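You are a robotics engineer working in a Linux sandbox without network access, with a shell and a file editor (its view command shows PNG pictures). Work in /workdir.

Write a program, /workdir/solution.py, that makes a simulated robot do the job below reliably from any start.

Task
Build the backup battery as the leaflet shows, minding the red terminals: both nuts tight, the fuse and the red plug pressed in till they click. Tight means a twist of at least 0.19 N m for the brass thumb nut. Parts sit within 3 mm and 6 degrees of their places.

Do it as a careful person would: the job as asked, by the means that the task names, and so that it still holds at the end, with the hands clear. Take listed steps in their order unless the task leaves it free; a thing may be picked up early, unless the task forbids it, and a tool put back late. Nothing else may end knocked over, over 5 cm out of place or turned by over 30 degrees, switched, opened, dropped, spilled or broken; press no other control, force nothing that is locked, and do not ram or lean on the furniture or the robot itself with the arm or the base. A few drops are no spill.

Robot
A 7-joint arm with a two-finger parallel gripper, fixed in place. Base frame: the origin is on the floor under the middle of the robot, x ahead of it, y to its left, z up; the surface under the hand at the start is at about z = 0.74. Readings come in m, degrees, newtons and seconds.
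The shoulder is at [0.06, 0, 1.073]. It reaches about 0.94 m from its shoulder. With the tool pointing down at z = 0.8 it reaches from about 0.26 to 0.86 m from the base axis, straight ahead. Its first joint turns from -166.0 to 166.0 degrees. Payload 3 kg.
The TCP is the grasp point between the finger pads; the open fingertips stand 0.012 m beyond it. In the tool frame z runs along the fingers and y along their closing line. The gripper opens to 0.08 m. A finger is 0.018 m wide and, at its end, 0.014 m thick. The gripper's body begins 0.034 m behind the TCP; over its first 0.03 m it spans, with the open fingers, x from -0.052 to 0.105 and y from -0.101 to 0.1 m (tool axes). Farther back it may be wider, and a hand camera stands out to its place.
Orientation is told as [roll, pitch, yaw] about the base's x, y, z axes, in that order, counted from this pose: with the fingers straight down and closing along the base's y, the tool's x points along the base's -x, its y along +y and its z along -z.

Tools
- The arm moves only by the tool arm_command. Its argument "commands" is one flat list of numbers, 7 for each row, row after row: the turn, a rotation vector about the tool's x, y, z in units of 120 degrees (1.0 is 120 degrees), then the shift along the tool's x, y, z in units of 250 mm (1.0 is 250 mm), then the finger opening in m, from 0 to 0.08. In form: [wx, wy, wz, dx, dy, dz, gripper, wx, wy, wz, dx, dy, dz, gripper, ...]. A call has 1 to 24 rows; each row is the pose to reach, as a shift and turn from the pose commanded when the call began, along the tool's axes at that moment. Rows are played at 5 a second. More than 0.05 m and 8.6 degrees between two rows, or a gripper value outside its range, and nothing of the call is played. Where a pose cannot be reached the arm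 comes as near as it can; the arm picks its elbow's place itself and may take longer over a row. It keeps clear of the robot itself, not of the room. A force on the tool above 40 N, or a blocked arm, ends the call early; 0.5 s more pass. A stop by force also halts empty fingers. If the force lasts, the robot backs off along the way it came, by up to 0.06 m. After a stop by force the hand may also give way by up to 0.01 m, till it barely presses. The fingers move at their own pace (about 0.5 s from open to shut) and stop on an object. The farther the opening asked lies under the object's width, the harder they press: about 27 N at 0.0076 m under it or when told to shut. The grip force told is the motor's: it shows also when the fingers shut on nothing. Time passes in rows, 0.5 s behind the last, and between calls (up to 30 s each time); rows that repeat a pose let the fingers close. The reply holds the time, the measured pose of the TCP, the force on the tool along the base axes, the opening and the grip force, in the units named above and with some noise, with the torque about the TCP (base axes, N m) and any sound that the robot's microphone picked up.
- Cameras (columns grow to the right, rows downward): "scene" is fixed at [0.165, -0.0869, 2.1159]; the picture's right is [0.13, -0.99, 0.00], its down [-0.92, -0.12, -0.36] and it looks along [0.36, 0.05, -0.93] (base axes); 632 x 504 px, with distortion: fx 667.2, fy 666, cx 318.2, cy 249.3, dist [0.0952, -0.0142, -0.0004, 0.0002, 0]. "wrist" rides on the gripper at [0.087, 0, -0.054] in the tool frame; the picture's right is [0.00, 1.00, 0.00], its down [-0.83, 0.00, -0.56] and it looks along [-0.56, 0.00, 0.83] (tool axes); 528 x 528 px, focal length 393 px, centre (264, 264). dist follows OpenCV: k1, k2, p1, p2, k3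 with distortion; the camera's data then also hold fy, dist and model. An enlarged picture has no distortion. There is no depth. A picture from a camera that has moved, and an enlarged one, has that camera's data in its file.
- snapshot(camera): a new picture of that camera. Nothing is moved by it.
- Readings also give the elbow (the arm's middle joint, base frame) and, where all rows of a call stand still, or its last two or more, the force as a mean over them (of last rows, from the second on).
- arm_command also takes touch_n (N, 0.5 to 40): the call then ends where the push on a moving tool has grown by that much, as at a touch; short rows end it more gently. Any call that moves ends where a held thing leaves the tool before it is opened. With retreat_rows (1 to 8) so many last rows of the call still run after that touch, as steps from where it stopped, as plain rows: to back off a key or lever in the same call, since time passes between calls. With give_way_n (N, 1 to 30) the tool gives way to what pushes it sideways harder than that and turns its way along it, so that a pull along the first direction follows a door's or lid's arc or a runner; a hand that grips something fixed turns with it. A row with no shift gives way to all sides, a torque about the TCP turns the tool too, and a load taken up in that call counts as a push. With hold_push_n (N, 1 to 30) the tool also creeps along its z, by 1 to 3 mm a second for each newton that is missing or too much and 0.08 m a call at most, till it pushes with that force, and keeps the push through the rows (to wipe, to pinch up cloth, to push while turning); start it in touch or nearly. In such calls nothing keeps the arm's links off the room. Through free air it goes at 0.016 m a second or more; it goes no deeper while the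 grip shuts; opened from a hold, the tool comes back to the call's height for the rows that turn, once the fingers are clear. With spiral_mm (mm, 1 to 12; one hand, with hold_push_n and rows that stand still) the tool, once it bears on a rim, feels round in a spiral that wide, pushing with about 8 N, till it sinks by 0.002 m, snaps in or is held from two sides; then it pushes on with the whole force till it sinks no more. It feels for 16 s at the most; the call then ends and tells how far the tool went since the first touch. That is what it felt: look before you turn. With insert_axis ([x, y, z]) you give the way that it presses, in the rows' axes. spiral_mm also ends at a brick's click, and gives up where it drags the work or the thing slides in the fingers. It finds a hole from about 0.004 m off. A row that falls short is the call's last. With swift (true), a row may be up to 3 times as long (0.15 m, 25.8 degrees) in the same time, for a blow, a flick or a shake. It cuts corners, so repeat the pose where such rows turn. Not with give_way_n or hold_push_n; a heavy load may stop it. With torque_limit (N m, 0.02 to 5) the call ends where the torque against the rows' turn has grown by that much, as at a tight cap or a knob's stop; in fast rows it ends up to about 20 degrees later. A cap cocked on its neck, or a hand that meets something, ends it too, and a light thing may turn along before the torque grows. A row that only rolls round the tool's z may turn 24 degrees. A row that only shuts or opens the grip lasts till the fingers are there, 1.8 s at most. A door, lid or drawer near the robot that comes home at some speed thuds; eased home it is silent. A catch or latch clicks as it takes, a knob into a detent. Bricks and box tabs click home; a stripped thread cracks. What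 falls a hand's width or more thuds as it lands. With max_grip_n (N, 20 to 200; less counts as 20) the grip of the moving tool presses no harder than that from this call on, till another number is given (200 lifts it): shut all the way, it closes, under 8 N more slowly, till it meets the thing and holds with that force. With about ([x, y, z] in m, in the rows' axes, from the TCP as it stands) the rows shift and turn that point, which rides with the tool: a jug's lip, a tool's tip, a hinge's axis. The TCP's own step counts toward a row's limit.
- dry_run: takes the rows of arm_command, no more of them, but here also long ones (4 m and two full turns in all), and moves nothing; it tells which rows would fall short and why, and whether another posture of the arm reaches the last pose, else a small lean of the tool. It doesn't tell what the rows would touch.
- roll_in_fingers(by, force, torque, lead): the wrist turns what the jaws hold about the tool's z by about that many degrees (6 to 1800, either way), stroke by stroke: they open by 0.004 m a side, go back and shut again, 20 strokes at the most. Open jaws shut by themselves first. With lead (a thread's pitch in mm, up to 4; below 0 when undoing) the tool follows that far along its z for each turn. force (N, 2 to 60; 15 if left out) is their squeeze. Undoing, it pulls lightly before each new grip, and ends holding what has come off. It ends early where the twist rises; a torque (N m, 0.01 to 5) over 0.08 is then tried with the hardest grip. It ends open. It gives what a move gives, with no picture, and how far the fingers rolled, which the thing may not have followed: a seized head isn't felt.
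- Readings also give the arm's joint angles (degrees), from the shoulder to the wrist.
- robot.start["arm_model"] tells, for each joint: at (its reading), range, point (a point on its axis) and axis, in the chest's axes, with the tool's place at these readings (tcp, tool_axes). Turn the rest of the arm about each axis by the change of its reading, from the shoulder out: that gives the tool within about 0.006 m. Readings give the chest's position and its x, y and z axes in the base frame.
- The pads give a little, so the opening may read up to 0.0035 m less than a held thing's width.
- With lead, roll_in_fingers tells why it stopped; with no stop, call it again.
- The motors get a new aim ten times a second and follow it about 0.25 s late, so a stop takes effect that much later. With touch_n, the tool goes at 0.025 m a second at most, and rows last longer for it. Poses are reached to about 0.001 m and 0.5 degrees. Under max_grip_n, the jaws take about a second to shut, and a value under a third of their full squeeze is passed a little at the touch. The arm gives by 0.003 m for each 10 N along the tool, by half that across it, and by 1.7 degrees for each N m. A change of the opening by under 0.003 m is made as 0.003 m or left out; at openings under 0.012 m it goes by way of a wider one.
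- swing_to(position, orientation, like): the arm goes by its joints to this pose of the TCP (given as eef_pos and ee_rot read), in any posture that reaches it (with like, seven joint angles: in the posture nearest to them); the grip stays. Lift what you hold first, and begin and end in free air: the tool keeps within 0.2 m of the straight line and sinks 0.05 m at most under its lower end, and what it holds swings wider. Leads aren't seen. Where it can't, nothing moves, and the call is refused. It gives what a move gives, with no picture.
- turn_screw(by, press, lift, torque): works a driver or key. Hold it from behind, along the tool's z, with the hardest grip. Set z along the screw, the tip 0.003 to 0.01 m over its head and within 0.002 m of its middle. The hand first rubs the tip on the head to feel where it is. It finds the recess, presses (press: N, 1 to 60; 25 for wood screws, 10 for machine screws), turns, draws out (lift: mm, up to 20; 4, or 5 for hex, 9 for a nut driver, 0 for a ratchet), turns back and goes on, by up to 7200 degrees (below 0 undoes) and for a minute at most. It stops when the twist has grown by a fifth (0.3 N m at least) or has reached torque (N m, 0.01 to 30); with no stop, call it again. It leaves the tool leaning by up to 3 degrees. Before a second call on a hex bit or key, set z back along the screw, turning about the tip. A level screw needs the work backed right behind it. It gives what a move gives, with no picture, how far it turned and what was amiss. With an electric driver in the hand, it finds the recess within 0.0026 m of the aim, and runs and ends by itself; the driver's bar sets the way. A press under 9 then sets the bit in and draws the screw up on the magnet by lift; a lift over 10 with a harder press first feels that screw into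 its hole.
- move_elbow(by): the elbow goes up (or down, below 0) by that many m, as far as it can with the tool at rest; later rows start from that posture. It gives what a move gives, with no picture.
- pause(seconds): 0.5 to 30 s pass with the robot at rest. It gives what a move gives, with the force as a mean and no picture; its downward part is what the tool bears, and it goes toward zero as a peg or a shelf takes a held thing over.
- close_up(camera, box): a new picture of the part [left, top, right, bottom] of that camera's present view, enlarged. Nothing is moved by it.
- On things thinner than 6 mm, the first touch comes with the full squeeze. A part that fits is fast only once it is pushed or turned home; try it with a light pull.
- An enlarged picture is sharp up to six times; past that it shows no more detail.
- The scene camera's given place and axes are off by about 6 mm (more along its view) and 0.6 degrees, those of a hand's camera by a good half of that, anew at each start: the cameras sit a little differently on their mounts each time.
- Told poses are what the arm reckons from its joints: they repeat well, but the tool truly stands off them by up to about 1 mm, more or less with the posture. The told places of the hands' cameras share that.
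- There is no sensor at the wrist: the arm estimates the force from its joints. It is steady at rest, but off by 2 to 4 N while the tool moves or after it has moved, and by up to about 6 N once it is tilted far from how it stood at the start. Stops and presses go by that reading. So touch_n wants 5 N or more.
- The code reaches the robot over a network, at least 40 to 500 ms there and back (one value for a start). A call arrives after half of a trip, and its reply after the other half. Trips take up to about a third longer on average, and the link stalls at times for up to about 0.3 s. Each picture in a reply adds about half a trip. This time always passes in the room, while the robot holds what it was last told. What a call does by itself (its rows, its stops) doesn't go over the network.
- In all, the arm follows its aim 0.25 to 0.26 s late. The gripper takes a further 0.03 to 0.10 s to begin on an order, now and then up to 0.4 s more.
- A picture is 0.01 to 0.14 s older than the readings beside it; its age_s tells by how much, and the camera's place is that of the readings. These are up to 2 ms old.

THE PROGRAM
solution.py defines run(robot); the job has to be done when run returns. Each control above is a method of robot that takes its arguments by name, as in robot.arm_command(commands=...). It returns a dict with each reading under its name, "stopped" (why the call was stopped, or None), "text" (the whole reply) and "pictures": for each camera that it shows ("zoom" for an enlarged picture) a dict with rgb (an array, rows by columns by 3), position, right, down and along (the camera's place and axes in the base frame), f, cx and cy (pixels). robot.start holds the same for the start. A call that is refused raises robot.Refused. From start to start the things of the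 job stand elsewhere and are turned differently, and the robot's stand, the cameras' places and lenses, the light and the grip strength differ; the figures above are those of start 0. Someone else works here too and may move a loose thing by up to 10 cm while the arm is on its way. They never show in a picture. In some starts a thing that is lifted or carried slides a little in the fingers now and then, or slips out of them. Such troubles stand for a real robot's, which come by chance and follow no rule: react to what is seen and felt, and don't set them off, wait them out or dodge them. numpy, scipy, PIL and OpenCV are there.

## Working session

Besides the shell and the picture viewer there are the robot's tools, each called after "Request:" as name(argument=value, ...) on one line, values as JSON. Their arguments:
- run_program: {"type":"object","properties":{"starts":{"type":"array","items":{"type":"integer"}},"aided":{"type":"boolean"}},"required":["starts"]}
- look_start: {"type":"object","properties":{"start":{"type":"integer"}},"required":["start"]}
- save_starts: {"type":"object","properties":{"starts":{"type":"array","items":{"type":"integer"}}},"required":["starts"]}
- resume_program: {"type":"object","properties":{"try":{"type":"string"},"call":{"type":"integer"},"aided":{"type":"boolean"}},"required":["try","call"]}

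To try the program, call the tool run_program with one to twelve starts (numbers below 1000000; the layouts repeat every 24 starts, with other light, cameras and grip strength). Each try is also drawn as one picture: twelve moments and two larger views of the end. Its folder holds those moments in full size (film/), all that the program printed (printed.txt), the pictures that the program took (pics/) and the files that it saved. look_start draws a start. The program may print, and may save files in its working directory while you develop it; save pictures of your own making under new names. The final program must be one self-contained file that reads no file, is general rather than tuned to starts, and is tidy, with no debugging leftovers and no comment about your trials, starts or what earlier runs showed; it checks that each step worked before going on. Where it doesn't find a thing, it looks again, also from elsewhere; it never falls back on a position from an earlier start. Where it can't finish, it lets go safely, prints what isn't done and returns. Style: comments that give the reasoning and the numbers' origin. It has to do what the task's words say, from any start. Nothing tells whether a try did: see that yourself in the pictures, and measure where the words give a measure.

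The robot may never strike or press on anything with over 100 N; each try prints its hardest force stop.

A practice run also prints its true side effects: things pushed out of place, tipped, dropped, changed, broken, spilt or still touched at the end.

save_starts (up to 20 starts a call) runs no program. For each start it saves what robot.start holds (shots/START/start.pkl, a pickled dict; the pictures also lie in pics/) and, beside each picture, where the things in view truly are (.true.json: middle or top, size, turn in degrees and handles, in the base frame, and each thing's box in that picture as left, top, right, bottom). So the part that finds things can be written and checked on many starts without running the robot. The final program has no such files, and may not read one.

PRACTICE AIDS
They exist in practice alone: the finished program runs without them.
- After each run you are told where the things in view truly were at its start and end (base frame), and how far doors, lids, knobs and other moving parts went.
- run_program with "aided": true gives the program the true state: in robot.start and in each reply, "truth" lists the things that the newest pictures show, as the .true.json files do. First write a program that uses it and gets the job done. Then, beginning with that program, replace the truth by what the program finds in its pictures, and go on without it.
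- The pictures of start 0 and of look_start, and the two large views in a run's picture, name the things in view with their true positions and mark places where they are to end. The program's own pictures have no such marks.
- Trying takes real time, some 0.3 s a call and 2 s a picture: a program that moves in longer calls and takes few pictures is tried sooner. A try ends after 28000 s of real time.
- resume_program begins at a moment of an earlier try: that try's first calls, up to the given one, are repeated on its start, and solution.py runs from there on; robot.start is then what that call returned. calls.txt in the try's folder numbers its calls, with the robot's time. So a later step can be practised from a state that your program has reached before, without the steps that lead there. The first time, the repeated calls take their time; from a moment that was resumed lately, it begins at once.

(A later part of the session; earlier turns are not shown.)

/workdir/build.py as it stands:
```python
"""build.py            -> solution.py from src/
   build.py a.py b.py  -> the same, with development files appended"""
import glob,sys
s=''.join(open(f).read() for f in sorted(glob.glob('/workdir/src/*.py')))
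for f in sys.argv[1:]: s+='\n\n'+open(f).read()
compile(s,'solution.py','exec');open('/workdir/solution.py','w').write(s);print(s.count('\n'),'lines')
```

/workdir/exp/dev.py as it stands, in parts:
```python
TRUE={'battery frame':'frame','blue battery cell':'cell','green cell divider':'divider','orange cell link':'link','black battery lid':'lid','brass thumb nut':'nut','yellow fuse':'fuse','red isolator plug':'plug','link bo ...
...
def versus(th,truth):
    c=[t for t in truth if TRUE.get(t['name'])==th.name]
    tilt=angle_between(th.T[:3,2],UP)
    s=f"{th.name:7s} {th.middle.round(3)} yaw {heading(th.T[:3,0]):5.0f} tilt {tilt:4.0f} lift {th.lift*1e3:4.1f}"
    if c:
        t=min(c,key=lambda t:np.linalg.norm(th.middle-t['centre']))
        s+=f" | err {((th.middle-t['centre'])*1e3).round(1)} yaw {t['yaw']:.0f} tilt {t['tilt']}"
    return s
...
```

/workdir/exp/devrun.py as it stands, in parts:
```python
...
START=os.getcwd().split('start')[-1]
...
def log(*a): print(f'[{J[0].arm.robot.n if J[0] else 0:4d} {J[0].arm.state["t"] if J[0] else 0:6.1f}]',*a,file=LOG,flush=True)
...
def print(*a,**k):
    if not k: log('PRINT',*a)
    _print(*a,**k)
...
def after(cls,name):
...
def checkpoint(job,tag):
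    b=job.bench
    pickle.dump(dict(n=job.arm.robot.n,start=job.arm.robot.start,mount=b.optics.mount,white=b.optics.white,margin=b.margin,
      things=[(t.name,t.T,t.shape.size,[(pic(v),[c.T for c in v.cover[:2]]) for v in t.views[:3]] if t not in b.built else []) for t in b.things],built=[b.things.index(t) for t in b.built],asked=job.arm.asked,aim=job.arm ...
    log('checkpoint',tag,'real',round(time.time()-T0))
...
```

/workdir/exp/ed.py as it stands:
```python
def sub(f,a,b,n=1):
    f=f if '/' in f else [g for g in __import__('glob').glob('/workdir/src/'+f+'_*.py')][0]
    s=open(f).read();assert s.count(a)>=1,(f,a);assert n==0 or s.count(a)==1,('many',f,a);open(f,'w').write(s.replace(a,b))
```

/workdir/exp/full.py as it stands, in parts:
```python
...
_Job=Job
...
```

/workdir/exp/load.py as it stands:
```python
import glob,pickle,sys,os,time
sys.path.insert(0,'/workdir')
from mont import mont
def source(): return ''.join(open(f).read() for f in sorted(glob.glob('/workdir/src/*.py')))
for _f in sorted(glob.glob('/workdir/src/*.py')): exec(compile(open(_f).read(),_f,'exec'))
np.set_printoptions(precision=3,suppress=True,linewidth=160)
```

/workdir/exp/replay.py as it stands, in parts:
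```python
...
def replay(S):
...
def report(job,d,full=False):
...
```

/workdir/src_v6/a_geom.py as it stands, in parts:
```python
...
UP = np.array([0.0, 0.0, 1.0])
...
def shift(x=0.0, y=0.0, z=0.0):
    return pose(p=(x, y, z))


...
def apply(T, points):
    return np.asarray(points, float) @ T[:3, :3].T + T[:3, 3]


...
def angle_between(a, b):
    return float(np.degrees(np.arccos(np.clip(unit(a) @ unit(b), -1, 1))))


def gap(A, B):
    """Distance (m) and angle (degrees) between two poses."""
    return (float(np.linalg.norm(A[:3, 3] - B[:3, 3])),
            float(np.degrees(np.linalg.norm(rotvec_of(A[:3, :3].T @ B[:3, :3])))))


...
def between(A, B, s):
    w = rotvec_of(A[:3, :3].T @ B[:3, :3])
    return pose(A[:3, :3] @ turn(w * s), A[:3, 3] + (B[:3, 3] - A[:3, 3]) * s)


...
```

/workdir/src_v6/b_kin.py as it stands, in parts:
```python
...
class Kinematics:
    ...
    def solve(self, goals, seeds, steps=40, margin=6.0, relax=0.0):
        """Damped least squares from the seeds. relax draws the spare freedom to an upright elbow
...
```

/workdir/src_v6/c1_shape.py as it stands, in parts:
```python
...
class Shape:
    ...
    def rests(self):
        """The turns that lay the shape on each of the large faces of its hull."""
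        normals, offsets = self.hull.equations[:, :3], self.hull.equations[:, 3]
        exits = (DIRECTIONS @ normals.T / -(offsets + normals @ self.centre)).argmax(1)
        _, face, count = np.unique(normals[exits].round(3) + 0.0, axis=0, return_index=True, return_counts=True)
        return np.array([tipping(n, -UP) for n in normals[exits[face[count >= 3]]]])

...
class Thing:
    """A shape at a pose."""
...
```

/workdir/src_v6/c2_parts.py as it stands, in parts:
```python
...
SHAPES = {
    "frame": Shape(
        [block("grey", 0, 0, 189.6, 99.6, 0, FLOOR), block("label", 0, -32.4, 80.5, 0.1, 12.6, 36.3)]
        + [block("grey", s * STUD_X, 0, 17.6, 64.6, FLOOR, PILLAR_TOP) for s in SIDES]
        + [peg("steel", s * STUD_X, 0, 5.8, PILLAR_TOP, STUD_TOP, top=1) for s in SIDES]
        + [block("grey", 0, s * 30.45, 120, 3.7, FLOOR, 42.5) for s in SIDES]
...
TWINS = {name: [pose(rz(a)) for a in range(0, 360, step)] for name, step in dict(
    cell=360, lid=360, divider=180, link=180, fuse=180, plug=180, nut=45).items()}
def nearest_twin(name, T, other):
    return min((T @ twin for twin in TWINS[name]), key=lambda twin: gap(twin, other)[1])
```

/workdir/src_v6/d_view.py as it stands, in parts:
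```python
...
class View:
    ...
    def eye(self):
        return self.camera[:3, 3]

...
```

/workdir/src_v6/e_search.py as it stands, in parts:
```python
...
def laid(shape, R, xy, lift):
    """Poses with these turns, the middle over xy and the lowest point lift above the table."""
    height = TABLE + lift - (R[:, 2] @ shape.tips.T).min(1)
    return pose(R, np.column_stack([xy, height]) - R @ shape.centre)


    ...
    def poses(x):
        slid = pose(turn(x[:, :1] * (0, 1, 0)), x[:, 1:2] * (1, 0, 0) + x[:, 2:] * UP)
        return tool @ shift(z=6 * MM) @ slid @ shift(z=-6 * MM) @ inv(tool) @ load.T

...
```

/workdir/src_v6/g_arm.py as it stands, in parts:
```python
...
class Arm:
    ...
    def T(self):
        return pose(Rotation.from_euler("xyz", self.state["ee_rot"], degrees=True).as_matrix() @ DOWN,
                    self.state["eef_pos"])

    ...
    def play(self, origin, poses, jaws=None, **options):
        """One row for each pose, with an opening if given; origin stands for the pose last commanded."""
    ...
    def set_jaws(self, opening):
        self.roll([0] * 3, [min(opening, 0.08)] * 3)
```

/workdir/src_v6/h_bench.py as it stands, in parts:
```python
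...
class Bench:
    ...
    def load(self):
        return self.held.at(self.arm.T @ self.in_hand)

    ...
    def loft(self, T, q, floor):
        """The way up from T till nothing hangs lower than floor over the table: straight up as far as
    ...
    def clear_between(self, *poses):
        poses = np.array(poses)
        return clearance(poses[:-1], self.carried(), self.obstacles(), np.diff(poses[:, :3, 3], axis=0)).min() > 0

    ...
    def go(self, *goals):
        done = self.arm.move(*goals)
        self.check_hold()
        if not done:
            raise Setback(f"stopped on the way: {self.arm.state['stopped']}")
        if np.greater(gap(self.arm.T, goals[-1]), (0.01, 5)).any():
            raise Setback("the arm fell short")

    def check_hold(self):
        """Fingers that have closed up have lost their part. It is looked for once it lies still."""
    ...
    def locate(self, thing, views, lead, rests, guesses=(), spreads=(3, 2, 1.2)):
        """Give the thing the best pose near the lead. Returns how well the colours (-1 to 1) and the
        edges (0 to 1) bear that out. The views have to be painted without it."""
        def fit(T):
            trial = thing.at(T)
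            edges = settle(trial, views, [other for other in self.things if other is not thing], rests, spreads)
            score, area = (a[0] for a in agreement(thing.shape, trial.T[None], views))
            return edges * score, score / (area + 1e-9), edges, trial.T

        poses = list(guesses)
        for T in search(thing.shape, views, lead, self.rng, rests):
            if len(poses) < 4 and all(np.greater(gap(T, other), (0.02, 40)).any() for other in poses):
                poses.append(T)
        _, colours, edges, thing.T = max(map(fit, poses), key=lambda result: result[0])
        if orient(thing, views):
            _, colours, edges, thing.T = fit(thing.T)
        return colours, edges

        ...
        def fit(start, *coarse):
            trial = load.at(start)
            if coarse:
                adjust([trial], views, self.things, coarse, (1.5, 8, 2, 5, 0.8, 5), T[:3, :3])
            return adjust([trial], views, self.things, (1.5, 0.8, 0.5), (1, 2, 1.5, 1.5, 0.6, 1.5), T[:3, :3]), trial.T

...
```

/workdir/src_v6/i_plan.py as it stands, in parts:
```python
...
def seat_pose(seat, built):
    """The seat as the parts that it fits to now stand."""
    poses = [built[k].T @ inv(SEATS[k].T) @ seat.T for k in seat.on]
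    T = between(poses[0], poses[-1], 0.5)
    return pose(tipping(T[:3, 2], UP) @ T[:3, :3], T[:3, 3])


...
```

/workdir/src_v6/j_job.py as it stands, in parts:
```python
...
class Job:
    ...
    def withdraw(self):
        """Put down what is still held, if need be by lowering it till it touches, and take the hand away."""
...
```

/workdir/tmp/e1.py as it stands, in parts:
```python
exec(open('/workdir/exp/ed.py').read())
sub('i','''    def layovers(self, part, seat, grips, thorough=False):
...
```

View /workdir/runs/032_start29/film.png

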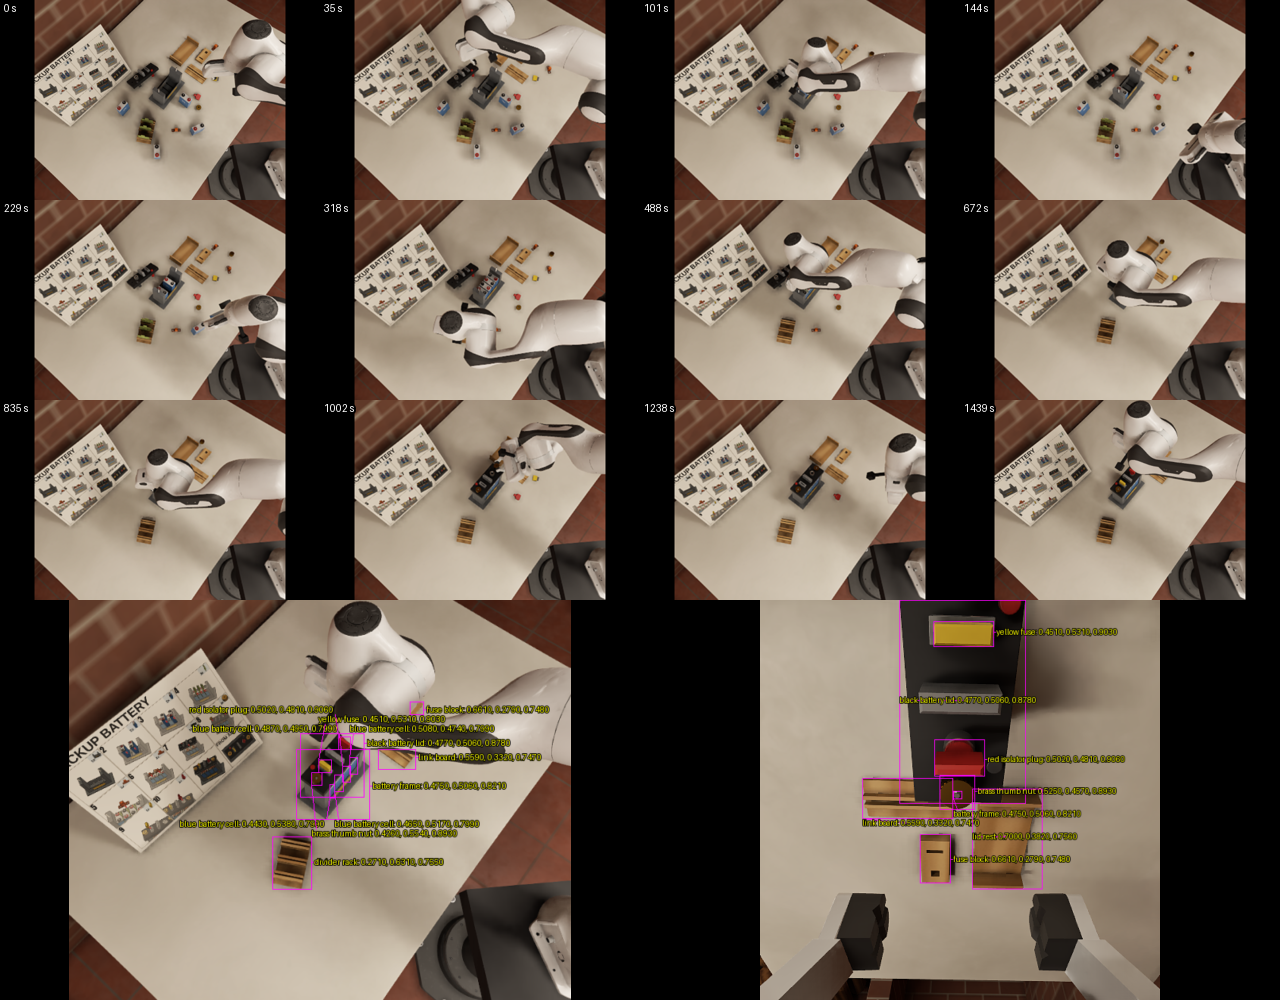

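```bash
cd /workdir && cat exp/full.py | head -5; cat > exp/chaos.py <<'EOF'
CH=np.random.default_rng(int(START));DROPPED=[];P_DROP=0.3
@after(_Job,'take')
def _(s,part,grip):
    yield
    arm,b=s.arm,s.bench
    if part in DROPPED or CH.random()>P_DROP: return
    DROPPED.append(part)
    goal=shift(*CH.normal(size=2)*.015)@arm.T
    if CH.random()<.6:
        a0,a1,q=b.loft(arm.T,arm.q,.19);b.go(a0,a1)
        d=(b.built[0].middle-b.load().middle)*(1,1,0)*CH.uniform(0,.9)
        goal=shift(*d)@arm.T
        if not (arm.kin.solve(goal,arm.q)[1][0] and b.clear_between(arm.T,goal)): goal=shift(*d*.05)@arm.T
    n=int(gap(arm.T,goal)[0]/.02)+4;rows=[between(arm.T,goal,(k+1)/n) for k in range(n)]
    log('CHAOS drop',part.name,'from',apply(goal@b.in_hand,part.shape.centre))
    arm.play(arm.T,rows+[goal]*3,[0]*(n-2)+[min(.08,b.width+.02)]*5);arm.set_jaws(0);b.check_hold()
_place,_fasten=_Job.place,_Job.fasten
def place(s,seat):
    try: return _place(s,seat)
    except Setback as e:
        if seat.name in('cell','lid'): raise
        print('SKIPPED',seat.label,e);checkpoint(s,'fail%d'%s.done)
        if s.bench.held: s.withdraw()
        s.bench.built.append(Thing(seat.name,SHAPES[seat.name],seat_pose(seat,s.bench.built)))
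def fasten(s,part,seat):
    if part: _fasten(s,part,seat)
_Job.place,_Job.fasten=place,fasten
@after(Planner,'clearing')
def _(s,parts,seat):
    checkpoint(J[0],'clear%d'%J[0].arm.robot.n);r=yield
    log('CLEARING',r and r[0].name)
EOF
python3 build.py exp/devrun.py exp/hooks.py exp/full.py exp/chaos.py; grep -n "nut" runs/032_start24/log.txt | sed -n 1,200p | grep -E "plan|PRINT" ; grep -A3 -E "plan the right nut" runs/032_start24/log.txt | cut -c1-200
```

```text
_run=run
_Job=Job
def Job(robot):
    J[0]=_Job(robot if isinstance(robot,Counting) else Counting(robot));return J[0]
def run(robot):
2464 lines
160:[ 512  693.9] plan the left nut at [ 0.56 -0.12  0.75] w 25.0 tcp [-0.65 -0.65 18.75] lean 6>6 seat cost 0.6 0.5s
192:[ 663  927.9] plan the right nut at [0.59 0.02 0.75] w 25.0 tcp [0.92 0.   1.25] lean 7>6 table [0.48 0.2  0.76] tilt 180>180 cost 0.8 34.1s
194:[ 669  964.0] PRINT the right nut: the nut lies otherwise than it seemed
195:[ 669  964.0] plan the right nut at [0.59 0.02 0.75] w 25.0 tcp [0.   5.17 2.88] lean 36>54 table [0.48 0.21 0.75] tilt 90>90 cost 0.7 27.2s
197:[ 676 1001.2] PRINT the right nut: the nut lies otherwise than it seemed
198:[ 676 1001.2] plan the right nut at [0.59 0.02 0.75] w 25.0 tcp [-1.29 -1.29 18.61] lean 12>12 seat cost 0.6 0.4s
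[ 663  927.9] plan the right nut at [0.59 0.02 0.75] w 25.0 tcp [0.92 0.   1.25] lean 7>6 table [0.48 0.2  0.76] tilt 180>180 cost 0.8 34.1s
[ 669  964.0]   inspect [0.86 0.49] [-0.19 -0.27 -0.49]mm [  0.2    1.51 -20.28]deg lift 4.4 tilt 179
[ 669  964.0] PRINT the right nut: the nut lies otherwise than it seemed
[ 669  964.0] plan the right nut at [0.59 0.02 0.75] w 25.0 tcp [0.   5.17 2.88] lean 36>54 table [0.48 0.21 0.75] tilt 90>90 cost 0.7 27.2s
[ 676 1001.2]   inspect [0.84 0.84] [-0.4   0.16 21.49]mm [-62.62 168.18  -0.11]deg lift -0.0 tilt 0
[ 676 1001.2] PRINT the right nut: the nut lies otherwise than it seemed
[ 676 1001.2] plan the right nut at [0.59 0.02 0.75] w 25.0 tcp [-1.29 -1.29 18.61] lean 12>12 seat cost 0.6 0.4s
[ 682 1012.0]   inspect [0.84 0.84] [-0.17  0.01  0.  ]mm [0.   0.   1.28]deg lift -0.0 tilt 0
[ 692 1024.6]   load 0.75 [-0.11  0.1   0.84]mm [-0.08  0.23  0.02]deg g 0.0239 41.7
[ 697 1032.3]   load 0.76 [-0.63 -1.11 -1.08]mm [-0.05  0.05  0.35]deg g 0.0239 42.5
```

```bash
cd /workdir && cat exp/replay_main.py exp/replay.py | cut -c1-260; cat exp/runpics.py | cut -c1-260; sed -n '/def versus/,/^def /p' exp/dev.py | cut -c1-260
```

```text
exec(open('/workdir/exp/replay.py').read())
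if __name__=='__main__':
    for S in sys.argv[1:]:
        t=time.time();print('start',S);job,d=replay(S);report(job,d);print('   %.0fs'%(time.time()-t),'leaflet',len(job.bench.named('leaflet')),six(job.bench.optics.mount),flush=True)
        b=job.bench;pickle.dump(dict(start=d['start'],mount=b.optics.mount,white=b.optics.white,margin=b.margin,things=[(t.name,t.T,t.shape.size,[]) for t in b.things],built=[b.things.index(b.built[0])]),open(f'/workdir/tmp/cp_{S}.pkl','wb'))
exec(open('/workdir/exp/load.py').read());exec(open('/workdir/exp/runpics.py').read());exec(open('/workdir/exp/dev.py').read())
def replay(S):
    d=pickle.load(open(f'/workdir/tmp/sv_{S}.pkl','rb'));job=Job(FakeRobot(d['start']));b=job.bench
    rec=d['rec'];mk=lambda r:View(r['pic'],b.optics,fingers(r['T'],.08))
    b.sweep=lambda aside=0:[mk(r) for r in rec[:-5]]
    b.vantage=lambda *a,**k:None
    it=iter(rec[-5:]);b.look=lambda *a,**k:[mk(next(it))]
    b.scores={}
    old=b.seek
    def seek(th,views,rests):
        ol=b.locate;L=[]
        def loc(t,*a,**k):
            r=ol(t,*a,**k);L.append((round(float(r[0]),2),round(float(r[1]),2)));return r
        b.locate=loc;r=old(th,views,rests);b.locate=ol;b.scores[id(th)]=L
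        if not r: print('   not found',th.name,L)
        b.keep=getattr(b,'keep',[])+[th];return r
    b.seek=seek
    b.survey();return job,d
def report(job,d,full=False):
    b=job.bench;truth=d['truth'];TRUE['divider rack']='rack';used=set()
    for t in b.things:
        c=[(np.linalg.norm(t.middle-u['centre']),i) for i,u in enumerate(truth) if TRUE.get(u['name'])==t.name]
        if t.name=='leaflet': continue
        e,i=min(c) if c else (9,-1);used.add(i);u=truth[i]
        tilt=angle_between(t.T[:3,2],UP);dy=wrap(heading(t.T[:3,0])-u['yaw'])
        if t.name not in('frame','cell','lid'): dy=(dy+90)%180-90
        if t.name in('rail','plug'): dy=0
        L=b.scores.get(id(t),[])
        bad=(e>.004 and (i>=0 or t.name not in('rack','stand','rail','holder'))) or i>=0 and (abs(dy)>4 and t.name not in('nut','fuse')) or len(L)>1
        if bad or full: print('  ',versus(t,truth),L[:5])
    for i,u in enumerate(truth):
        if i not in used and u['name'] in TRUE: print('   MISSED',u['name'],u['centre'],u['yaw'],u['tilt'])
import json
from PIL import Image
def getpic(path):
    p=json.load(open(path.replace('.png','.json')));p['rgb']=np.array(Image.open(path).convert('RGB'));return p
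def run_state(run,cp):
    c=pickle.load(open(f'/workdir/runs/{run}/cp_{cp}.pkl','rb'))
    o=Optics();o.mount,o.white=c['mount'],c['white']
    things=[Thing(n,SHAPES.get(n) or Shape([block("table",0,29,s[0]/MM,60,0,305)]),T) for n,T,s,v in c['things']]
    st=c['start'];T0=pose(Rotation.from_euler("xyz",st["ee_rot"],degrees=True).as_matrix()@DOWN,st["eef_pos"])
    cam=inv(T0)@View(st['pictures']['wrist'],o).told
    return c,o,things,cam
def runview(run,name,o,cam,opening):
    v=View(getpic(f'/workdir/runs/{run}/pics/{name}.png'),o);T=v.told@inv(cam);v.cover=fingers(T,opening);return v,T
def six(D): return f'{D[:3,3]*1e3}mm {np.degrees(rotvec_of(D[:3,:3]))}deg'
class FakeRobot:
    Refused=RuntimeError
    def __init__(s,start): s.start=start
def offline_job(run,cp):
    c,o,things,cam=run_state(run,cp)
    job=Job(FakeRobot(c['start']));b=job.bench;b.optics.mount,b.optics.white,b.margin=o.mount,o.white,c['margin']
    b.things=things;b.built=[things[k] for k in c['built']]
    return job
def callpics(run):
    """call number -> picture name"""
    calls=[l.split() for l in open(f'/workdir/runs/{run}/calls.txt')]
    shots=[int(c[0]) for c in calls if c and c[-1] in('snapshot','close_up')]
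    fs=sorted(glob.glob(f'/workdir/runs/{run}/pics/*.png'),key=lambda f:int(os.path.basename(f).split('_')[0]))
    fs=[os.path.basename(f)[:-4] for f in fs if 'scene' not in f]
    return dict(zip(shots[::-1],fs[::-1]))
def versus(th,truth):
    c=[t for t in truth if TRUE.get(t['name'])==th.name]
    tilt=angle_between(th.T[:3,2],UP)
    s=f"{th.name:7s} {th.middle.round(3)} yaw {heading(th.T[:3,0]):5.0f} tilt {tilt:4.0f} lift {th.lift*1e3:4.1f}"
    if c:
        t=min(c,key=lambda t:np.linalg.norm(th.middle-t['centre']))
        s+=f" | err {((th.middle-t['centre'])*1e3).round(1)} yaw {t['yaw']:.0f} tilt {t['tilt']}"
    return s
def draw_belief(view,th,others=(),scale=2,spread=.5):
```

```bash
cd /workdir && cat > tmp/e2.py <<'EOF'
exec(open('/workdir/exp/ed.py').read())
sub('h','''            if len(poses) < 4 and all(np.greater(gap(T, other), (0.02, 40)).any() for other in poses):
                poses.append(T)
        _, colours, edges, thing.T = max(map(fit, poses), key=lambda result: result[0])
''','''            if len(poses) < 4 and all(np.greater(gap(nearest_twin(thing.name, T, other), other), (0.02, 40)).any()
                                      for other in poses):
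                poses.append(T)
        fits = [fit(T) for T in poses]
        if thing.name == "nut":  # its colours tell little of which way up it is
            middle = apply(max(fits, key=lambda result: result[0])[3], thing.shape.centre)
            fits += [fit(T) for T in laid(thing.shape, rests[:2], np.tile(middle[:2], (2, 1)), 0)]
        _, colours, edges, thing.T = max(fits, key=lambda result: result[0])
''')
sub('c2','for twin in TWINS[name]), key','for twin in TWINS.get(name, [np.eye(4)])), key')
EOF
python3 tmp/e2.py
cat > tmp/r1.py <<'EOF'
exec(open('/workdir/exp/replay.py').read())
for S in sys.argv[1:]:
    t=time.time();job,d=replay(S);print('start',S,'%.0fs'%(time.time()-t));report(job,d)
    for th in job.bench.things:
        if th.name in('nut','link','fuse','plug'):
            c=[u for u in d['truth'] if TRUE.get(u['name'])==th.name]
            if not c: continue
            u=min(c,key=lambda u:np.linalg.norm(th.middle-u['centre']))
            if abs(angle_between(th.T[:3,2],UP)-u['tilt'])>10: print('  TILT',versus(th,d['truth']))
    sys.stdout.flush()
EOF
export OMP_NUM_THREADS=1; (timeout 560 python3 tmp/r1.py 25 26 27 28 29 > tmp/ps1.txt 2>&1 & timeout 560 python3 tmp/r1.py 30 31 32 33 34 35 > tmp/ps2.txt 2>&1; wait; cat tmp/ps1.txt tmp/ps2.txt | cut -c1-200)
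```

```text
start 25 16s
Traceback (most recent call last):
  File "/workdir/tmp/r1.py", line 3, in <module>
    t=time.time();job,d=replay(S);print('start',S,'%.0fs'%(time.time()-t));report(job,d)
                                                                           ~~~~~~^^^^^^^
  File "<string>", line 25, in report
NameError: name 'wrap' is not defined
start 30 16s
Traceback (most recent call last):
  File "/workdir/tmp/r1.py", line 3, in <module>
    t=time.time();job,d=replay(S);print('start',S,'%.0fs'%(time.time()-t));report(job,d)
                                                                           ~~~~~~^^^^^^^
  File "<string>", line 25, in report
NameError: name 'wrap' is not defined
```

```bash
cd /workdir && sed -i 's/dy=wrap(heading(t.T\[:3,0\])-u\[.yaw.\])/dy=(heading(t.T[:3,0])-u["yaw"]+180)%360-180/' exp/replay.py; export OMP_NUM_THREADS=1; (timeout 560 python3 tmp/r1.py 25 26 27 28 29 > tmp/ps1.txt 2>&1 & timeout 560 python3 tmp/r1.py 30 31 32 33 34 35 > tmp/ps2.txt 2>&1; wait; cat tmp/ps1.txt tmp/ps2.txt | cut -c1-200)
```

```text
start 25 16s
start 26 16s
start 27 17s
   stand   [0.771 0.312 0.756] yaw   -45 tilt    0 lift -0.0 [(0.34, 0.19), (0.94, 0.63)]
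start 28 19s
   lid     [0.563 0.64  0.764] yaw   -61 tilt   28 lift -0.0 | err [1.3 0.1 0.4] yaw -61 tilt 28 [(0.35, 0.2), (0.45, 0.34), (0.38, 0.17), (0.53, 0.66)]
start 29 17s
start 30 17s
start 31 17s
start 32 21s
   stand   [0.771 0.36  0.756] yaw   -65 tilt    0 lift -0.0 [(0.29, 0.12), (0.9, 0.5)]
   nut     [0.876 0.261 0.749] yaw  -132 tilt    8 lift -1.0 | err [-1.3  1.2  0.6] yaw -134 tilt 0 [(0.43, 0.49), (0.0, 0.0), (0.0, 0.0), (0.0, 0.0), (0.0, 0.0)]
start 33 17s
start 34 16s
start 35 15s
```

```bash
cd /workdir && python3 build.py exp/devrun.py exp/hooks.py exp/full.py exp/chaos.py; free -m | head -2
```

```text
2469 lines
               total        used        free      shared  buff/cache   available
Mem:            3984         364        3416          13         444        3620
```

Request:
run_program(starts=[49,51,52,55,58,59])

```text
start 49: the program ran to its end; ended at 1938 s after 1394 calls; force stops 1, the hardest at 40 N; side effects: none; picture: runs/033_start49/film.png
truly, at the start (base frame, m): battery frame middle [0.543, 0.305, 0.821], turned 49.0 degrees; blue battery cell middle [0.392, 0.396, 0.79], turned 62.0 degrees; blue battery cell middle [0.572, 0.548, 0.79], turned -58.0 degrees; blue battery cell middle [0.719, 0.402, 0.79], turned -12.0 degrees; blue battery cell middle [0.55, 0.68, 0.79], turned 51.0 degrees; green cell divider middle [0.701, 0.562, 0.796], turned -93.0 degrees; orange cell link middle [0.585, -0.095, 0.753], turned 99.0 degrees; green cell divider middle [0.699, 0.52, 0.796], turned -93.0 degrees; orange cell link middle [0.603, 0.133, 0.767], turned 87.0 degrees; green cell divider middle [0.697, 0.482, 0.796], turned -93.0 degrees; orange cell link middle [0.792, 0.124, 0.753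], turned -2.0 degrees; black battery lid middle [0.701, 0.212, 0.777], turned -91.0 degrees; brass thumb nut middle [0.785, 0.229, 0.748], turned 16.0 degrees; brass thumb nut middle [0.604, -0.072, 0.748], turned 120.0 degrees; yellow fuse middle [0.695, -0.109, 0.744], turned 157.0 degrees; red isolator plug middle [0.845, 0.106, 0.749], turned -178.0 degrees
truly, at the end (base frame, m): battery frame middle [0.54, 0.307, 0.821], turned 48.0 degrees; black battery lid middle [0.539, 0.306, 0.878], turned 49.0 degrees; brass thumb nut middle [0.585, 0.358, 0.893], turned -60.0 degrees; yellow fuse middle [0.695, -0.109, 0.744], turned 157.0 degrees; red isolator plug middle [0.845, 0.106, 0.749], turned -178.0 degrees; divider rack middle [0.699, 0.52, 0.755], turned -93.0 degrees; link board middle [0.569, 0.137, 0.747], turned -94.0 degrees; lid rest middle [0.715, 0.07, 0.756], turned -90.0 degrees; backup battery leaflet middle [0.922, 0.536, 0.873], turned -70.0 degrees; fuse block middle [0.615, 0.03, 0.748], turned -90.0 degrees
the left divider: the divider slipped out of the fingers
the middle divider: the divider isn't where it was
the middle divider: the divider seems to have been moved
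the middle divider: the divider lies otherwise than it seemed
the left nut: the nut lies otherwise than it seemed
the left nut: the nut slipped out of the fingers
the left nut: the nut slipped out of the fingers
the right nut: no grip on a nut will do
the right nut: no grip on a nut will do
the right nut: no grip on a nut will do
the right nut: the nut doesn't get tight
the right nut: the nut doesn't get tight
the right nut: the nut doesn't get tight
Given up: the right nut isn't fast.
Not done: the right nut, the fuse, the plug.

start 51: the program ran to its end; ended at 1729 s after 1204 calls; force stops 18, the hardest at 74 N; side effects: bb nut1 was dropped, not set down; bb cell2 was dropped, not set down; bb nut2 was dropped, not set down; picture: runs/033_start51/film.png
truly, at the start (base frame, m): battery frame middle [0.548, 0.4, 0.821], turned -40.0 degrees; blue battery cell middle [0.688, 0.493, 0.79], turned -111.0 degrees; blue battery cell middle [0.266, 0.459, 0.79], turned 124.0 degrees; blue battery cell middle [0.409, 0.352, 0.79], turned 14.0 degrees; blue battery cell middle [0.359, 0.431, 0.79], turned 44.0 degrees; green cell divider middle [0.381, 0.598, 0.796], turned -40.0 degrees; orange cell link middle [0.485, 0.321, 0.753], turned 22.0 degrees; green cell divider middle [0.414, 0.571, 0.796], turned -40.0 degrees; orange cell link middle [0.614, 0.564, 0.753], turned -25.0 degrees; green cell divider middle [0.442, 0.547, 0.796], turned -40.0 degrees; orange cell link middle [0.513, 0.176, 0.753], turned 110.0 degrees; black battery lid middle [0.807, 0.28, 0.78], turned 125.0 degrees; brass thumb nut middle [0.703, 0.131, 0.748], turned 165.0 degrees; brass thumb nut middle [0.736, 0.543, 0.748], turned 147.0 degrees; yellow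 fuse middle [0.632, 0.448, 0.744], turned 63.0 degrees; red isolator plug middle [0.44, 0.181, 0.749], turned 129.0 degrees
truly, at the end (base frame, m): battery frame middle [0.537, 0.377, 0.821], turned -56.0 degrees; blue battery cell middle [0.529, 0.39, 0.799], turned 124.0 degrees; blue battery cell middle [0.563, 0.34, 0.799], turned 124.0 degrees; blue battery cell middle [0.546, 0.365, 0.799], turned -56.0 degrees; black battery lid middle [0.537, 0.377, 0.878], turned -56.0 degrees; brass thumb nut middle [0.498, 0.434, 0.893], turned 56.0 degrees; brass thumb nut middle [0.576, 0.32, 0.893], turned -113.0 degrees; yellow fuse middle [0.632, 0.448, 0.744], turned 63.0 degrees; link board middle [0.633, 0.258, 0.747], turned -42.0 degrees; divider rack middle [0.413, 0.572, 0.755], turned -39.0 degrees; lid rest middle [0.77, 0.312, 0.756], turned -45.0 degrees; fuse block middle [0.732, 0.209, 0.748], turned -45.0 degrees; backup battery leaflet middle [0.485, 0.803, 0.873], turned -40.0 degrees
he tool passed its limit at 58 N (the readings are from after the stop); the commanded pose is now the measured one
the fuse: stopped on the way: stopped in row 2: the force on the tool passed its limit at 69 N (the readings are from after the stop); the commanded pose is now the measured one
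the fuse: stopped on the way: stopped in row 2: the force on the tool passed its limit at 50 N (the readings are from after the stop); the commanded pose is now the measured one
the fuse: stopped on the way: stopped in row 2: the force on the tool passed its limit at 57 N (the readings are from after the stop); the commanded pose is now the measured one
the fuse: stopped on the way: stopped in row 2: the force on the tool passed its limit at 59 N (the readings are from after the stop); the commanded pose is now the measured one
the fuse: stopped on the way: stopped in row 2: the force on the tool passed its limit at 59 N (the readings are from after the stop); the commanded pose is now the measured one
the fuse: stopped on the way: stopped in row 2: the force on the tool passed its limit at 65 N (the readings are from after the stop); the commanded pose is now the measured one
the fuse: stopped on the way: stopped in row 2: the force on the tool passed its limit at 62 N (the readings are from after the stop); the commanded pose is now the measured one
the fuse: stopped on the way: stopped in row 2: the force on the tool passed its limit at 49 N (the readings are from after the stop); the commanded pose is now the measured one
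the fuse: stopped on the way: stopped in row 2: the force on the tool passed its limit at 61 N (the readings are from after the stop); the commanded pose is now the measured one
the fuse: stopped on the way: stopped in row 2: the force on the tool passed its limit at 49 N (the readings are from after the stop); the commanded pose is now the measured one
SKIPPED the fuse the fuse isn't in its place
the battery: the fingers met something on the way to the frame
the battery: the fingers met something on the way to the frame
the battery: the fingers met something on the way to the frame
the battery: the fingers met something on the way to the frame
CRASH =job.arm.asked,aim=job.arm.aim),open(f'cp_{tag}.pkl','wb'))
                                                                                                                                                       ~~~~~~~~~~~~~~^^^
ValueError: <<run_path>.Thing object at 0x7f4182519f60> is not in list

start 52: the program ran to its end; ended at 623 s after 402 calls; force stops 0; side effects: none; picture: runs/033_start52/film.png
truly, at the start (base frame, m): battery frame middle [0.498, 0.542, 0.821], turned -44.0 degrees; blue battery cell middle [0.356, 0.394, 0.79], turned -126.0 degrees; blue battery cell middle [0.153, 0.753, 0.79], turned 150.0 degrees; blue battery cell middle [0.222, 0.571, 0.79], turned 114.0 degrees; blue battery cell middle [0.316, 0.533, 0.79], turned 93.0 degrees; green cell divider middle [0.354, 0.756, 0.796], turned -30.0 degrees; orange cell link middle [0.517, 0.322, 0.753], turned 94.0 degrees; green cell divider middle [0.391, 0.735, 0.796], turned -30.0 degrees; orange cell link middle [0.795, 0.298, 0.753], turned 120.0 degrees; green cell divider middle [0.424, 0.717, 0.796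], turned -30.0 degrees; orange cell link middle [0.705, 0.316, 0.769], turned -34.0 degrees; black battery lid middle [0.562, 0.64, 0.764], turned -61.0 degrees; brass thumb nut middle [0.672, 0.521, 0.748], turned 108.0 degrees; brass thumb nut middle [0.595, 0.237, 0.748], turned -84.0 degrees; yellow fuse middle [0.811, 0.222, 0.744], turned 16.0 degrees; red isolator plug middle [0.376, 0.464, 0.749], turned -83.0 degrees
truly, at the end (base frame, m): battery frame middle [0.498, 0.542, 0.821], turned -44.0 degrees; blue battery cell middle [0.509, 0.532, 0.799], turned -44.0 degrees; blue battery cell middle [0.466, 0.574, 0.799], turned -44.0 degrees; blue battery cell middle [0.459, 0.667, 0.762], turned 165.0 degrees; blue battery cell middle [0.488, 0.553, 0.799], turned 136.0 degrees; green cell divider middle [0.355, 0.755, 0.796], turned -27.0 degrees; orange cell link middle [0.517, 0.322, 0.753], turned 94.0 degrees; green cell divider middle [0.392, 0.737, 0.796], turned -26.0 degrees; orange cell link middle [0.795, 0.298, 0.753], turned 120.0 degrees; green cell divider middle [0.425, 0.72, 0.796], turned -26.0 degrees; orange cell link middle [0.705, 0.316, 0.769], turned -34.0 degrees; black battery lid middle [0.563, 0.641, 0.764], turned -63.0 degrees; brass thumb nut middle [0.672, 0.521, 0.748], turned 108.0 degrees; brass thumb nut middle [0.595, 0.237, 0.748], turned -84.0 degrees; yellow fuse middle [0.811, 0.222, 0.744], turned 16.0 degrees; red isolator plug middle [0.376, 0.464, 0.749], turned -83.0 degrees
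cell 2: the arm fell short
cell 2: the cell slipped out of the fingers
cell 2: the cell slipped out of the fingers
cell 2: the cell slipped out of the fingers
cell 2: the cell slipped out of the fingers
cell 4: no grip on a cell will do
cell 4: no grip on a cell will do
cell 4: no grip on a cell will do
cell 4: no grip on a cell will do
cell 4: no grip on a cell will do
cell 4: no grip on a cell will do
cell 4: no grip on a cell will do
cell 4: no grip on a cell will do
cell 4: no grip on a cell will do
cell 4: no grip on a cell will do
Given up: cell 4 isn't in its place.
Not done: cell 4, the left divider, the middle divider, the right divider, the rear link, the left front link, the right front link, the lid, the left nut, the right nut, the fuse, the plug.

start 55: the program ran to its end; ended at 930 s after 519 calls; force stops 0; side effects: none; picture: runs/033_start55/film.png
truly, at the start (base frame, m): battery frame middle [0.633, -0.004, 0.821], turned -93.0 degrees; blue battery cell middle [0.744, 0.072, 0.79], turned 30.0 degrees; blue battery cell middle [0.446, 0.01, 0.79], turned -155.0 degrees; blue battery cell middle [0.476, 0.112, 0.79], turned -93.0 degrees; blue battery cell middle [0.605, 0.324, 0.79], turned 54.0 degrees; green cell divider middle [0.716, 0.28, 0.796], turned -104.0 degrees; orange cell link middle [0.567, -0.337, 0.753], turned -54.0 degrees; green cell divider middle [0.706, 0.239, 0.796], turned -104.0 degrees; orange cell link middle [0.505, 0.048, 0.753], turned 56.0 degrees; green cell divider middle [0.697, 0.202, 0.796], turned -104.0 degrees; orange cell link middle [0.522, -0.212, 0.75], turned -52.0 degrees; black battery lid middle [0.801, -0.255, 0.768], turned -175.0 degrees; brass thumb nut middle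 [0.431, -0.161, 0.748], turned -38.0 degrees; brass thumb nut middle [0.516, -0.007, 0.748], turned -89.0 degrees; yellow fuse middle [0.722, -0.094, 0.744], turned -107.0 degrees; red isolator plug middle [0.493, -0.078, 0.749], turned -65.0 degrees
truly, at the end (base frame, m): battery frame middle [0.633, -0.004, 0.821], turned -93.0 degrees; blue battery cell middle [0.635, 0.042, 0.799], turned -93.0 degrees; blue battery cell middle [0.631, -0.05, 0.799], turned 87.0 degrees; blue battery cell middle [0.632, -0.02, 0.799], turned -92.0 degrees; blue battery cell middle [0.634, 0.011, 0.799], turned 87.0 degrees; green cell divider middle [0.635, 0.027, 0.813], turned 87.0 degrees; orange cell link middle [0.567, -0.337, 0.753], turned -54.0 degrees; green cell divider middle [0.766, 0.203, 0.753], turned 137.0 degrees; orange cell link middle [0.505, 0.048, 0.753], turned 56.0 degrees; green cell divider middle [0.634, -0.004, 0.813], turned 88.0 degrees; orange cell link middle [0.522, -0.212, 0.75], turned -52.0 degrees; black battery lid middle [0.801, -0.255, 0.768], turned -175.0 degrees; brass thumb nut middle [0.431, -0.161, 0.748], turned -38.0 degrees; brass thumb nut middle [0.516, -0.007, 0.748], turned -89.0 degrees; yellow fuse middle [0.722, -0.094, 0.744], turned -107.0 degrees; red isolator plug middle [0.493, -0.078, 0.749], turned -65.0 degrees
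cell 2: the cell slipped out of the fingers
the middle divider: the divider slipped out of the fingers
the middle divider: the divider slipped out of the fingers
the right divider: no grip on a divider will do
the right divider: no grip on a divider will do
the right divider: no grip on a divider will do
the right divider: no grip on a divider will do
the right divider: no grip on a divider will do
the right divider: no grip on a divider will do
the right divider: no grip on a divider will do
the right divider: no grip on a divider will do
the right divider: no grip on a divider will do
the right divider: no grip on a divider will do
SKIPPED the right divider the right divider isn't in its place
CRASH =job.arm.asked,aim=job.arm.aim),open(f'cp_{tag}.pkl','wb'))
                                                                                                                                                       ~~~~~~~~~~~~~~^^^
ValueError: <<run_path>.Thing object at 0x7ff55ef05710> is not in list

start 58: the program ran to its end; ended at 1385 s after 875 calls; force stops 0; side effects: none; picture: runs/033_start58/film.png
truly, at the start (base frame, m): battery frame middle [0.552, 0.481, 0.821], turned -45.0 degrees; blue battery cell middle [0.517, 0.728, 0.79], turned -77.0 degrees; blue battery cell middle [0.352, 0.789, 0.79], turned 174.0 degrees; blue battery cell middle [0.44, 0.347, 0.79], turned -138.0 degrees; blue battery cell middle [0.252, 0.551, 0.79], turned 146.0 degrees; green cell divider middle [0.33, 0.659, 0.796], turned -35.0 degrees; orange cell link middle [0.448, 0.448, 0.753], turned 167.0 degrees; green cell divider middle [0.365, 0.635, 0.796], turned -35.0 degrees; orange cell link middle [0.67, 0.596, 0.753], turned 174.0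 degrees; green cell divider middle [0.395, 0.613, 0.796], turned -35.0 degrees; orange cell link middle [0.672, 0.169, 0.753], turned -145.0 degrees; black battery lid middle [0.779, 0.469, 0.778], turned -69.0 degrees; brass thumb nut middle [0.812, 0.191, 0.748], turned 123.0 degrees; brass thumb nut middle [0.577, 0.247, 0.748], turned 123.0 degrees; yellow fuse middle [0.489, 0.274, 0.744], turned -5.0 degrees; red isolator plug middle [0.515, 0.349, 0.749], turned -109.0 degrees
truly, at the end (base frame, m): battery frame middle [0.517, 0.463, 0.821], turned -41.0 degrees; blue battery cell middle [0.506, 0.472, 0.799], turned 139.0 degrees; blue battery cell middle [0.552, 0.433, 0.799], turned 139.0 degrees; blue battery cell middle [0.529, 0.453, 0.799], turned -41.0 degrees; blue battery cell middle [0.483, 0.492, 0.799], turned -41.0 degrees; green cell divider middle [0.541, 0.442, 0.813], turned 139.0 degrees; orange cell link middle [0.483, 0.469, 0.853], turned 139.0 degrees; green cell divider middle [0.518, 0.462, 0.813], turned 139.0 degrees; orange cell link middle [0.596, 0.513, 0.752], turned 19.0 degrees; green cell divider middle [0.494, 0.482, 0.813], turned -41.0 degrees; orange cell link middle [0.529, 0.476, 0.853], turned -41.0 degrees; black battery lid middle [0.779, 0.469, 0.778], turned -69.0 degrees; brass thumb nut middle [0.812, 0.191, 0.748], turned 123.0 degrees; brass thumb nut middle [0.577, 0.247, 0.748], turned 123.0 degrees; yellow fuse middle [0.489, 0.274, 0.744], turned -5.0 degrees; red isolator plug middle [0.515, 0.349, 0.749], turned -109.0 degrees
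cell 2: the cell slipped out of the fingers
cell 4: the cell slipped out of the fingers
the right divider: the divider slipped out of the fingers
the right divider: the divider slipped out of the fingers
the right divider: the divider has shifted in the fingers
the right divider: the divider lies otherwise than it seemed
the rear link: the link seems to have been moved
the rear link: the link isn't where it was
the left front link: the link slipped out of the fingers
the right front link: the link slipped out of the fingers
the right front link: the grip on the link failed
the right front link: the link isn't where it was
the right front link: the grip on the link failed
the right front link: the grip on the link failed
the right front link: the link seems to have been moved
the right front link: the link lies otherwise than it seemed
the right front link: the link lies otherwise than it seemed
the right front link: the link lies otherwise than it seemed
the right front link: there is no place for the link as it is held
the right front link: there is no place for the link as it is held
the right front link: there is no place for the link as it is held
the right front link: there is no place for the link as it is held
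the right front link: there is no place for the link as it is held
the right front link: there is no place for the link as it is held
the right front link: there is no place for the link as it is held
SKIPPED the right front link the right front link isn't in its place
CRASH =job.arm.asked,aim=job.arm.aim),open(f'cp_{tag}.pkl','wb'))
                                                                                                                                                       ~~~~~~~~~~~~~~^^^
ValueError: <<run_path>.Thing object at 0x7f02aa9be6d0> is not in list

start 59: the program ran to its end; ended at 1014 s after 825 calls; force stops 0; side effects: none; picture: runs/033_start59/film.png
truly, at the start (base frame, m): battery frame middle [0.639, 0.009, 0.821], turned -80.0 degrees; blue battery cell middle [0.448, 0.26, 0.79], turned 132.0 degrees; blue battery cell middle [0.526, 0.06, 0.79], turned -128.0 degrees; blue battery cell middle [0.547, 0.221, 0.79], turned 59.0 degrees; blue battery cell middle [0.756, 0.177, 0.79], turned 48.0 degrees; green cell divider middle [0.646, 0.265, 0.796], turned -79.0 degrees; orange cell link middle [0.45, -0.133, 0.753], turned 122.0 degrees; green cell divider middle [0.654, 0.223, 0.796], turned -79.0 degrees; orange cell link middle [0.679, -0.356, 0.753], turned 163.0 degrees; green cell divider middle [0.661, 0.186, 0.796], turned -79.0 degrees; orange cell link middle [0.524, -0.201, 0.753], turned -1.0 degrees; black battery lid middle [0.923, -0.128, 0.768], turned 61.0 degrees; brass thumb nut middle [0.522, 0.001, 0.748], turned 153.0 degrees; brass thumb nut middle [0.458, -0.208, 0.748], turned -40.0 degrees; yellow fuse middle [0.551, -0.291, 0.744], turned 21.0 degrees; red isolator plug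 middle [0.426, 0.017, 0.749], turned 104.0 degrees
truly, at the end (base frame, m): battery frame middle [0.639, 0.009, 0.821], turned -80.0 degrees; blue battery cell middle [0.636, 0.024, 0.799], turned 99.0 degrees; blue battery cell middle [0.642, -0.006, 0.799], turned -81.0 degrees; blue battery cell middle [0.646, -0.036, 0.799], turned 100.0 degrees; orange cell link middle [0.45, -0.133, 0.753], turned 122.0 degrees; orange cell link middle [0.679, -0.356, 0.753], turned 163.0 degrees; green cell divider middle [0.615, -0.27, 0.757], turned -91.0 degrees; orange cell link middle [0.524, -0.201, 0.753], turned -1.0 degrees; black battery lid middle [0.923, -0.128, 0.768], turned 61.0 degrees; brass thumb nut middle [0.522, 0.001, 0.748], turned 153.0 degrees; brass thumb nut middle [0.458, -0.208, 0.748], turned -40.0 degrees; yellow fuse middle [0.551, -0.291, 0.744], turned 21.0 degrees; red isolator plug middle [0.426, 0.017, 0.749], turned 104.0 degrees; fuse block middle [0.615, -0.27, 0.748], turned -90.0 degrees; link board middle [0.58, -0.16, 0.747], turned -90.0 degrees; lid rest middle [0.849, -0.174, 0.756], turned -68.0 degrees
cell 2: the cell slipped out of the fingers
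the left divider: the divider lies otherwise than it seemed
the left divider: the divider slipped out of the fingers
the left divider: a divider lies 0.018 m from where it was
the left divider: the divider slipped out of the fingers
the middle divider: the divider slipped out of the fingers
the middle divider: it doesn't sit right
the middle divider: the divider isn't where it was
the middle divider: it won't go in
SKIPPED the middle divider the middle divider isn't in its place
CRASH =job.arm.asked,aim=job.arm.aim),open(f'cp_{tag}.pkl','wb'))
                                                                                                                                                       ~~~~~~~~~~~~~~^^^
ValueError: <<run_path>.Thing object at 0x7ff385dbd0f0> is not in list
```

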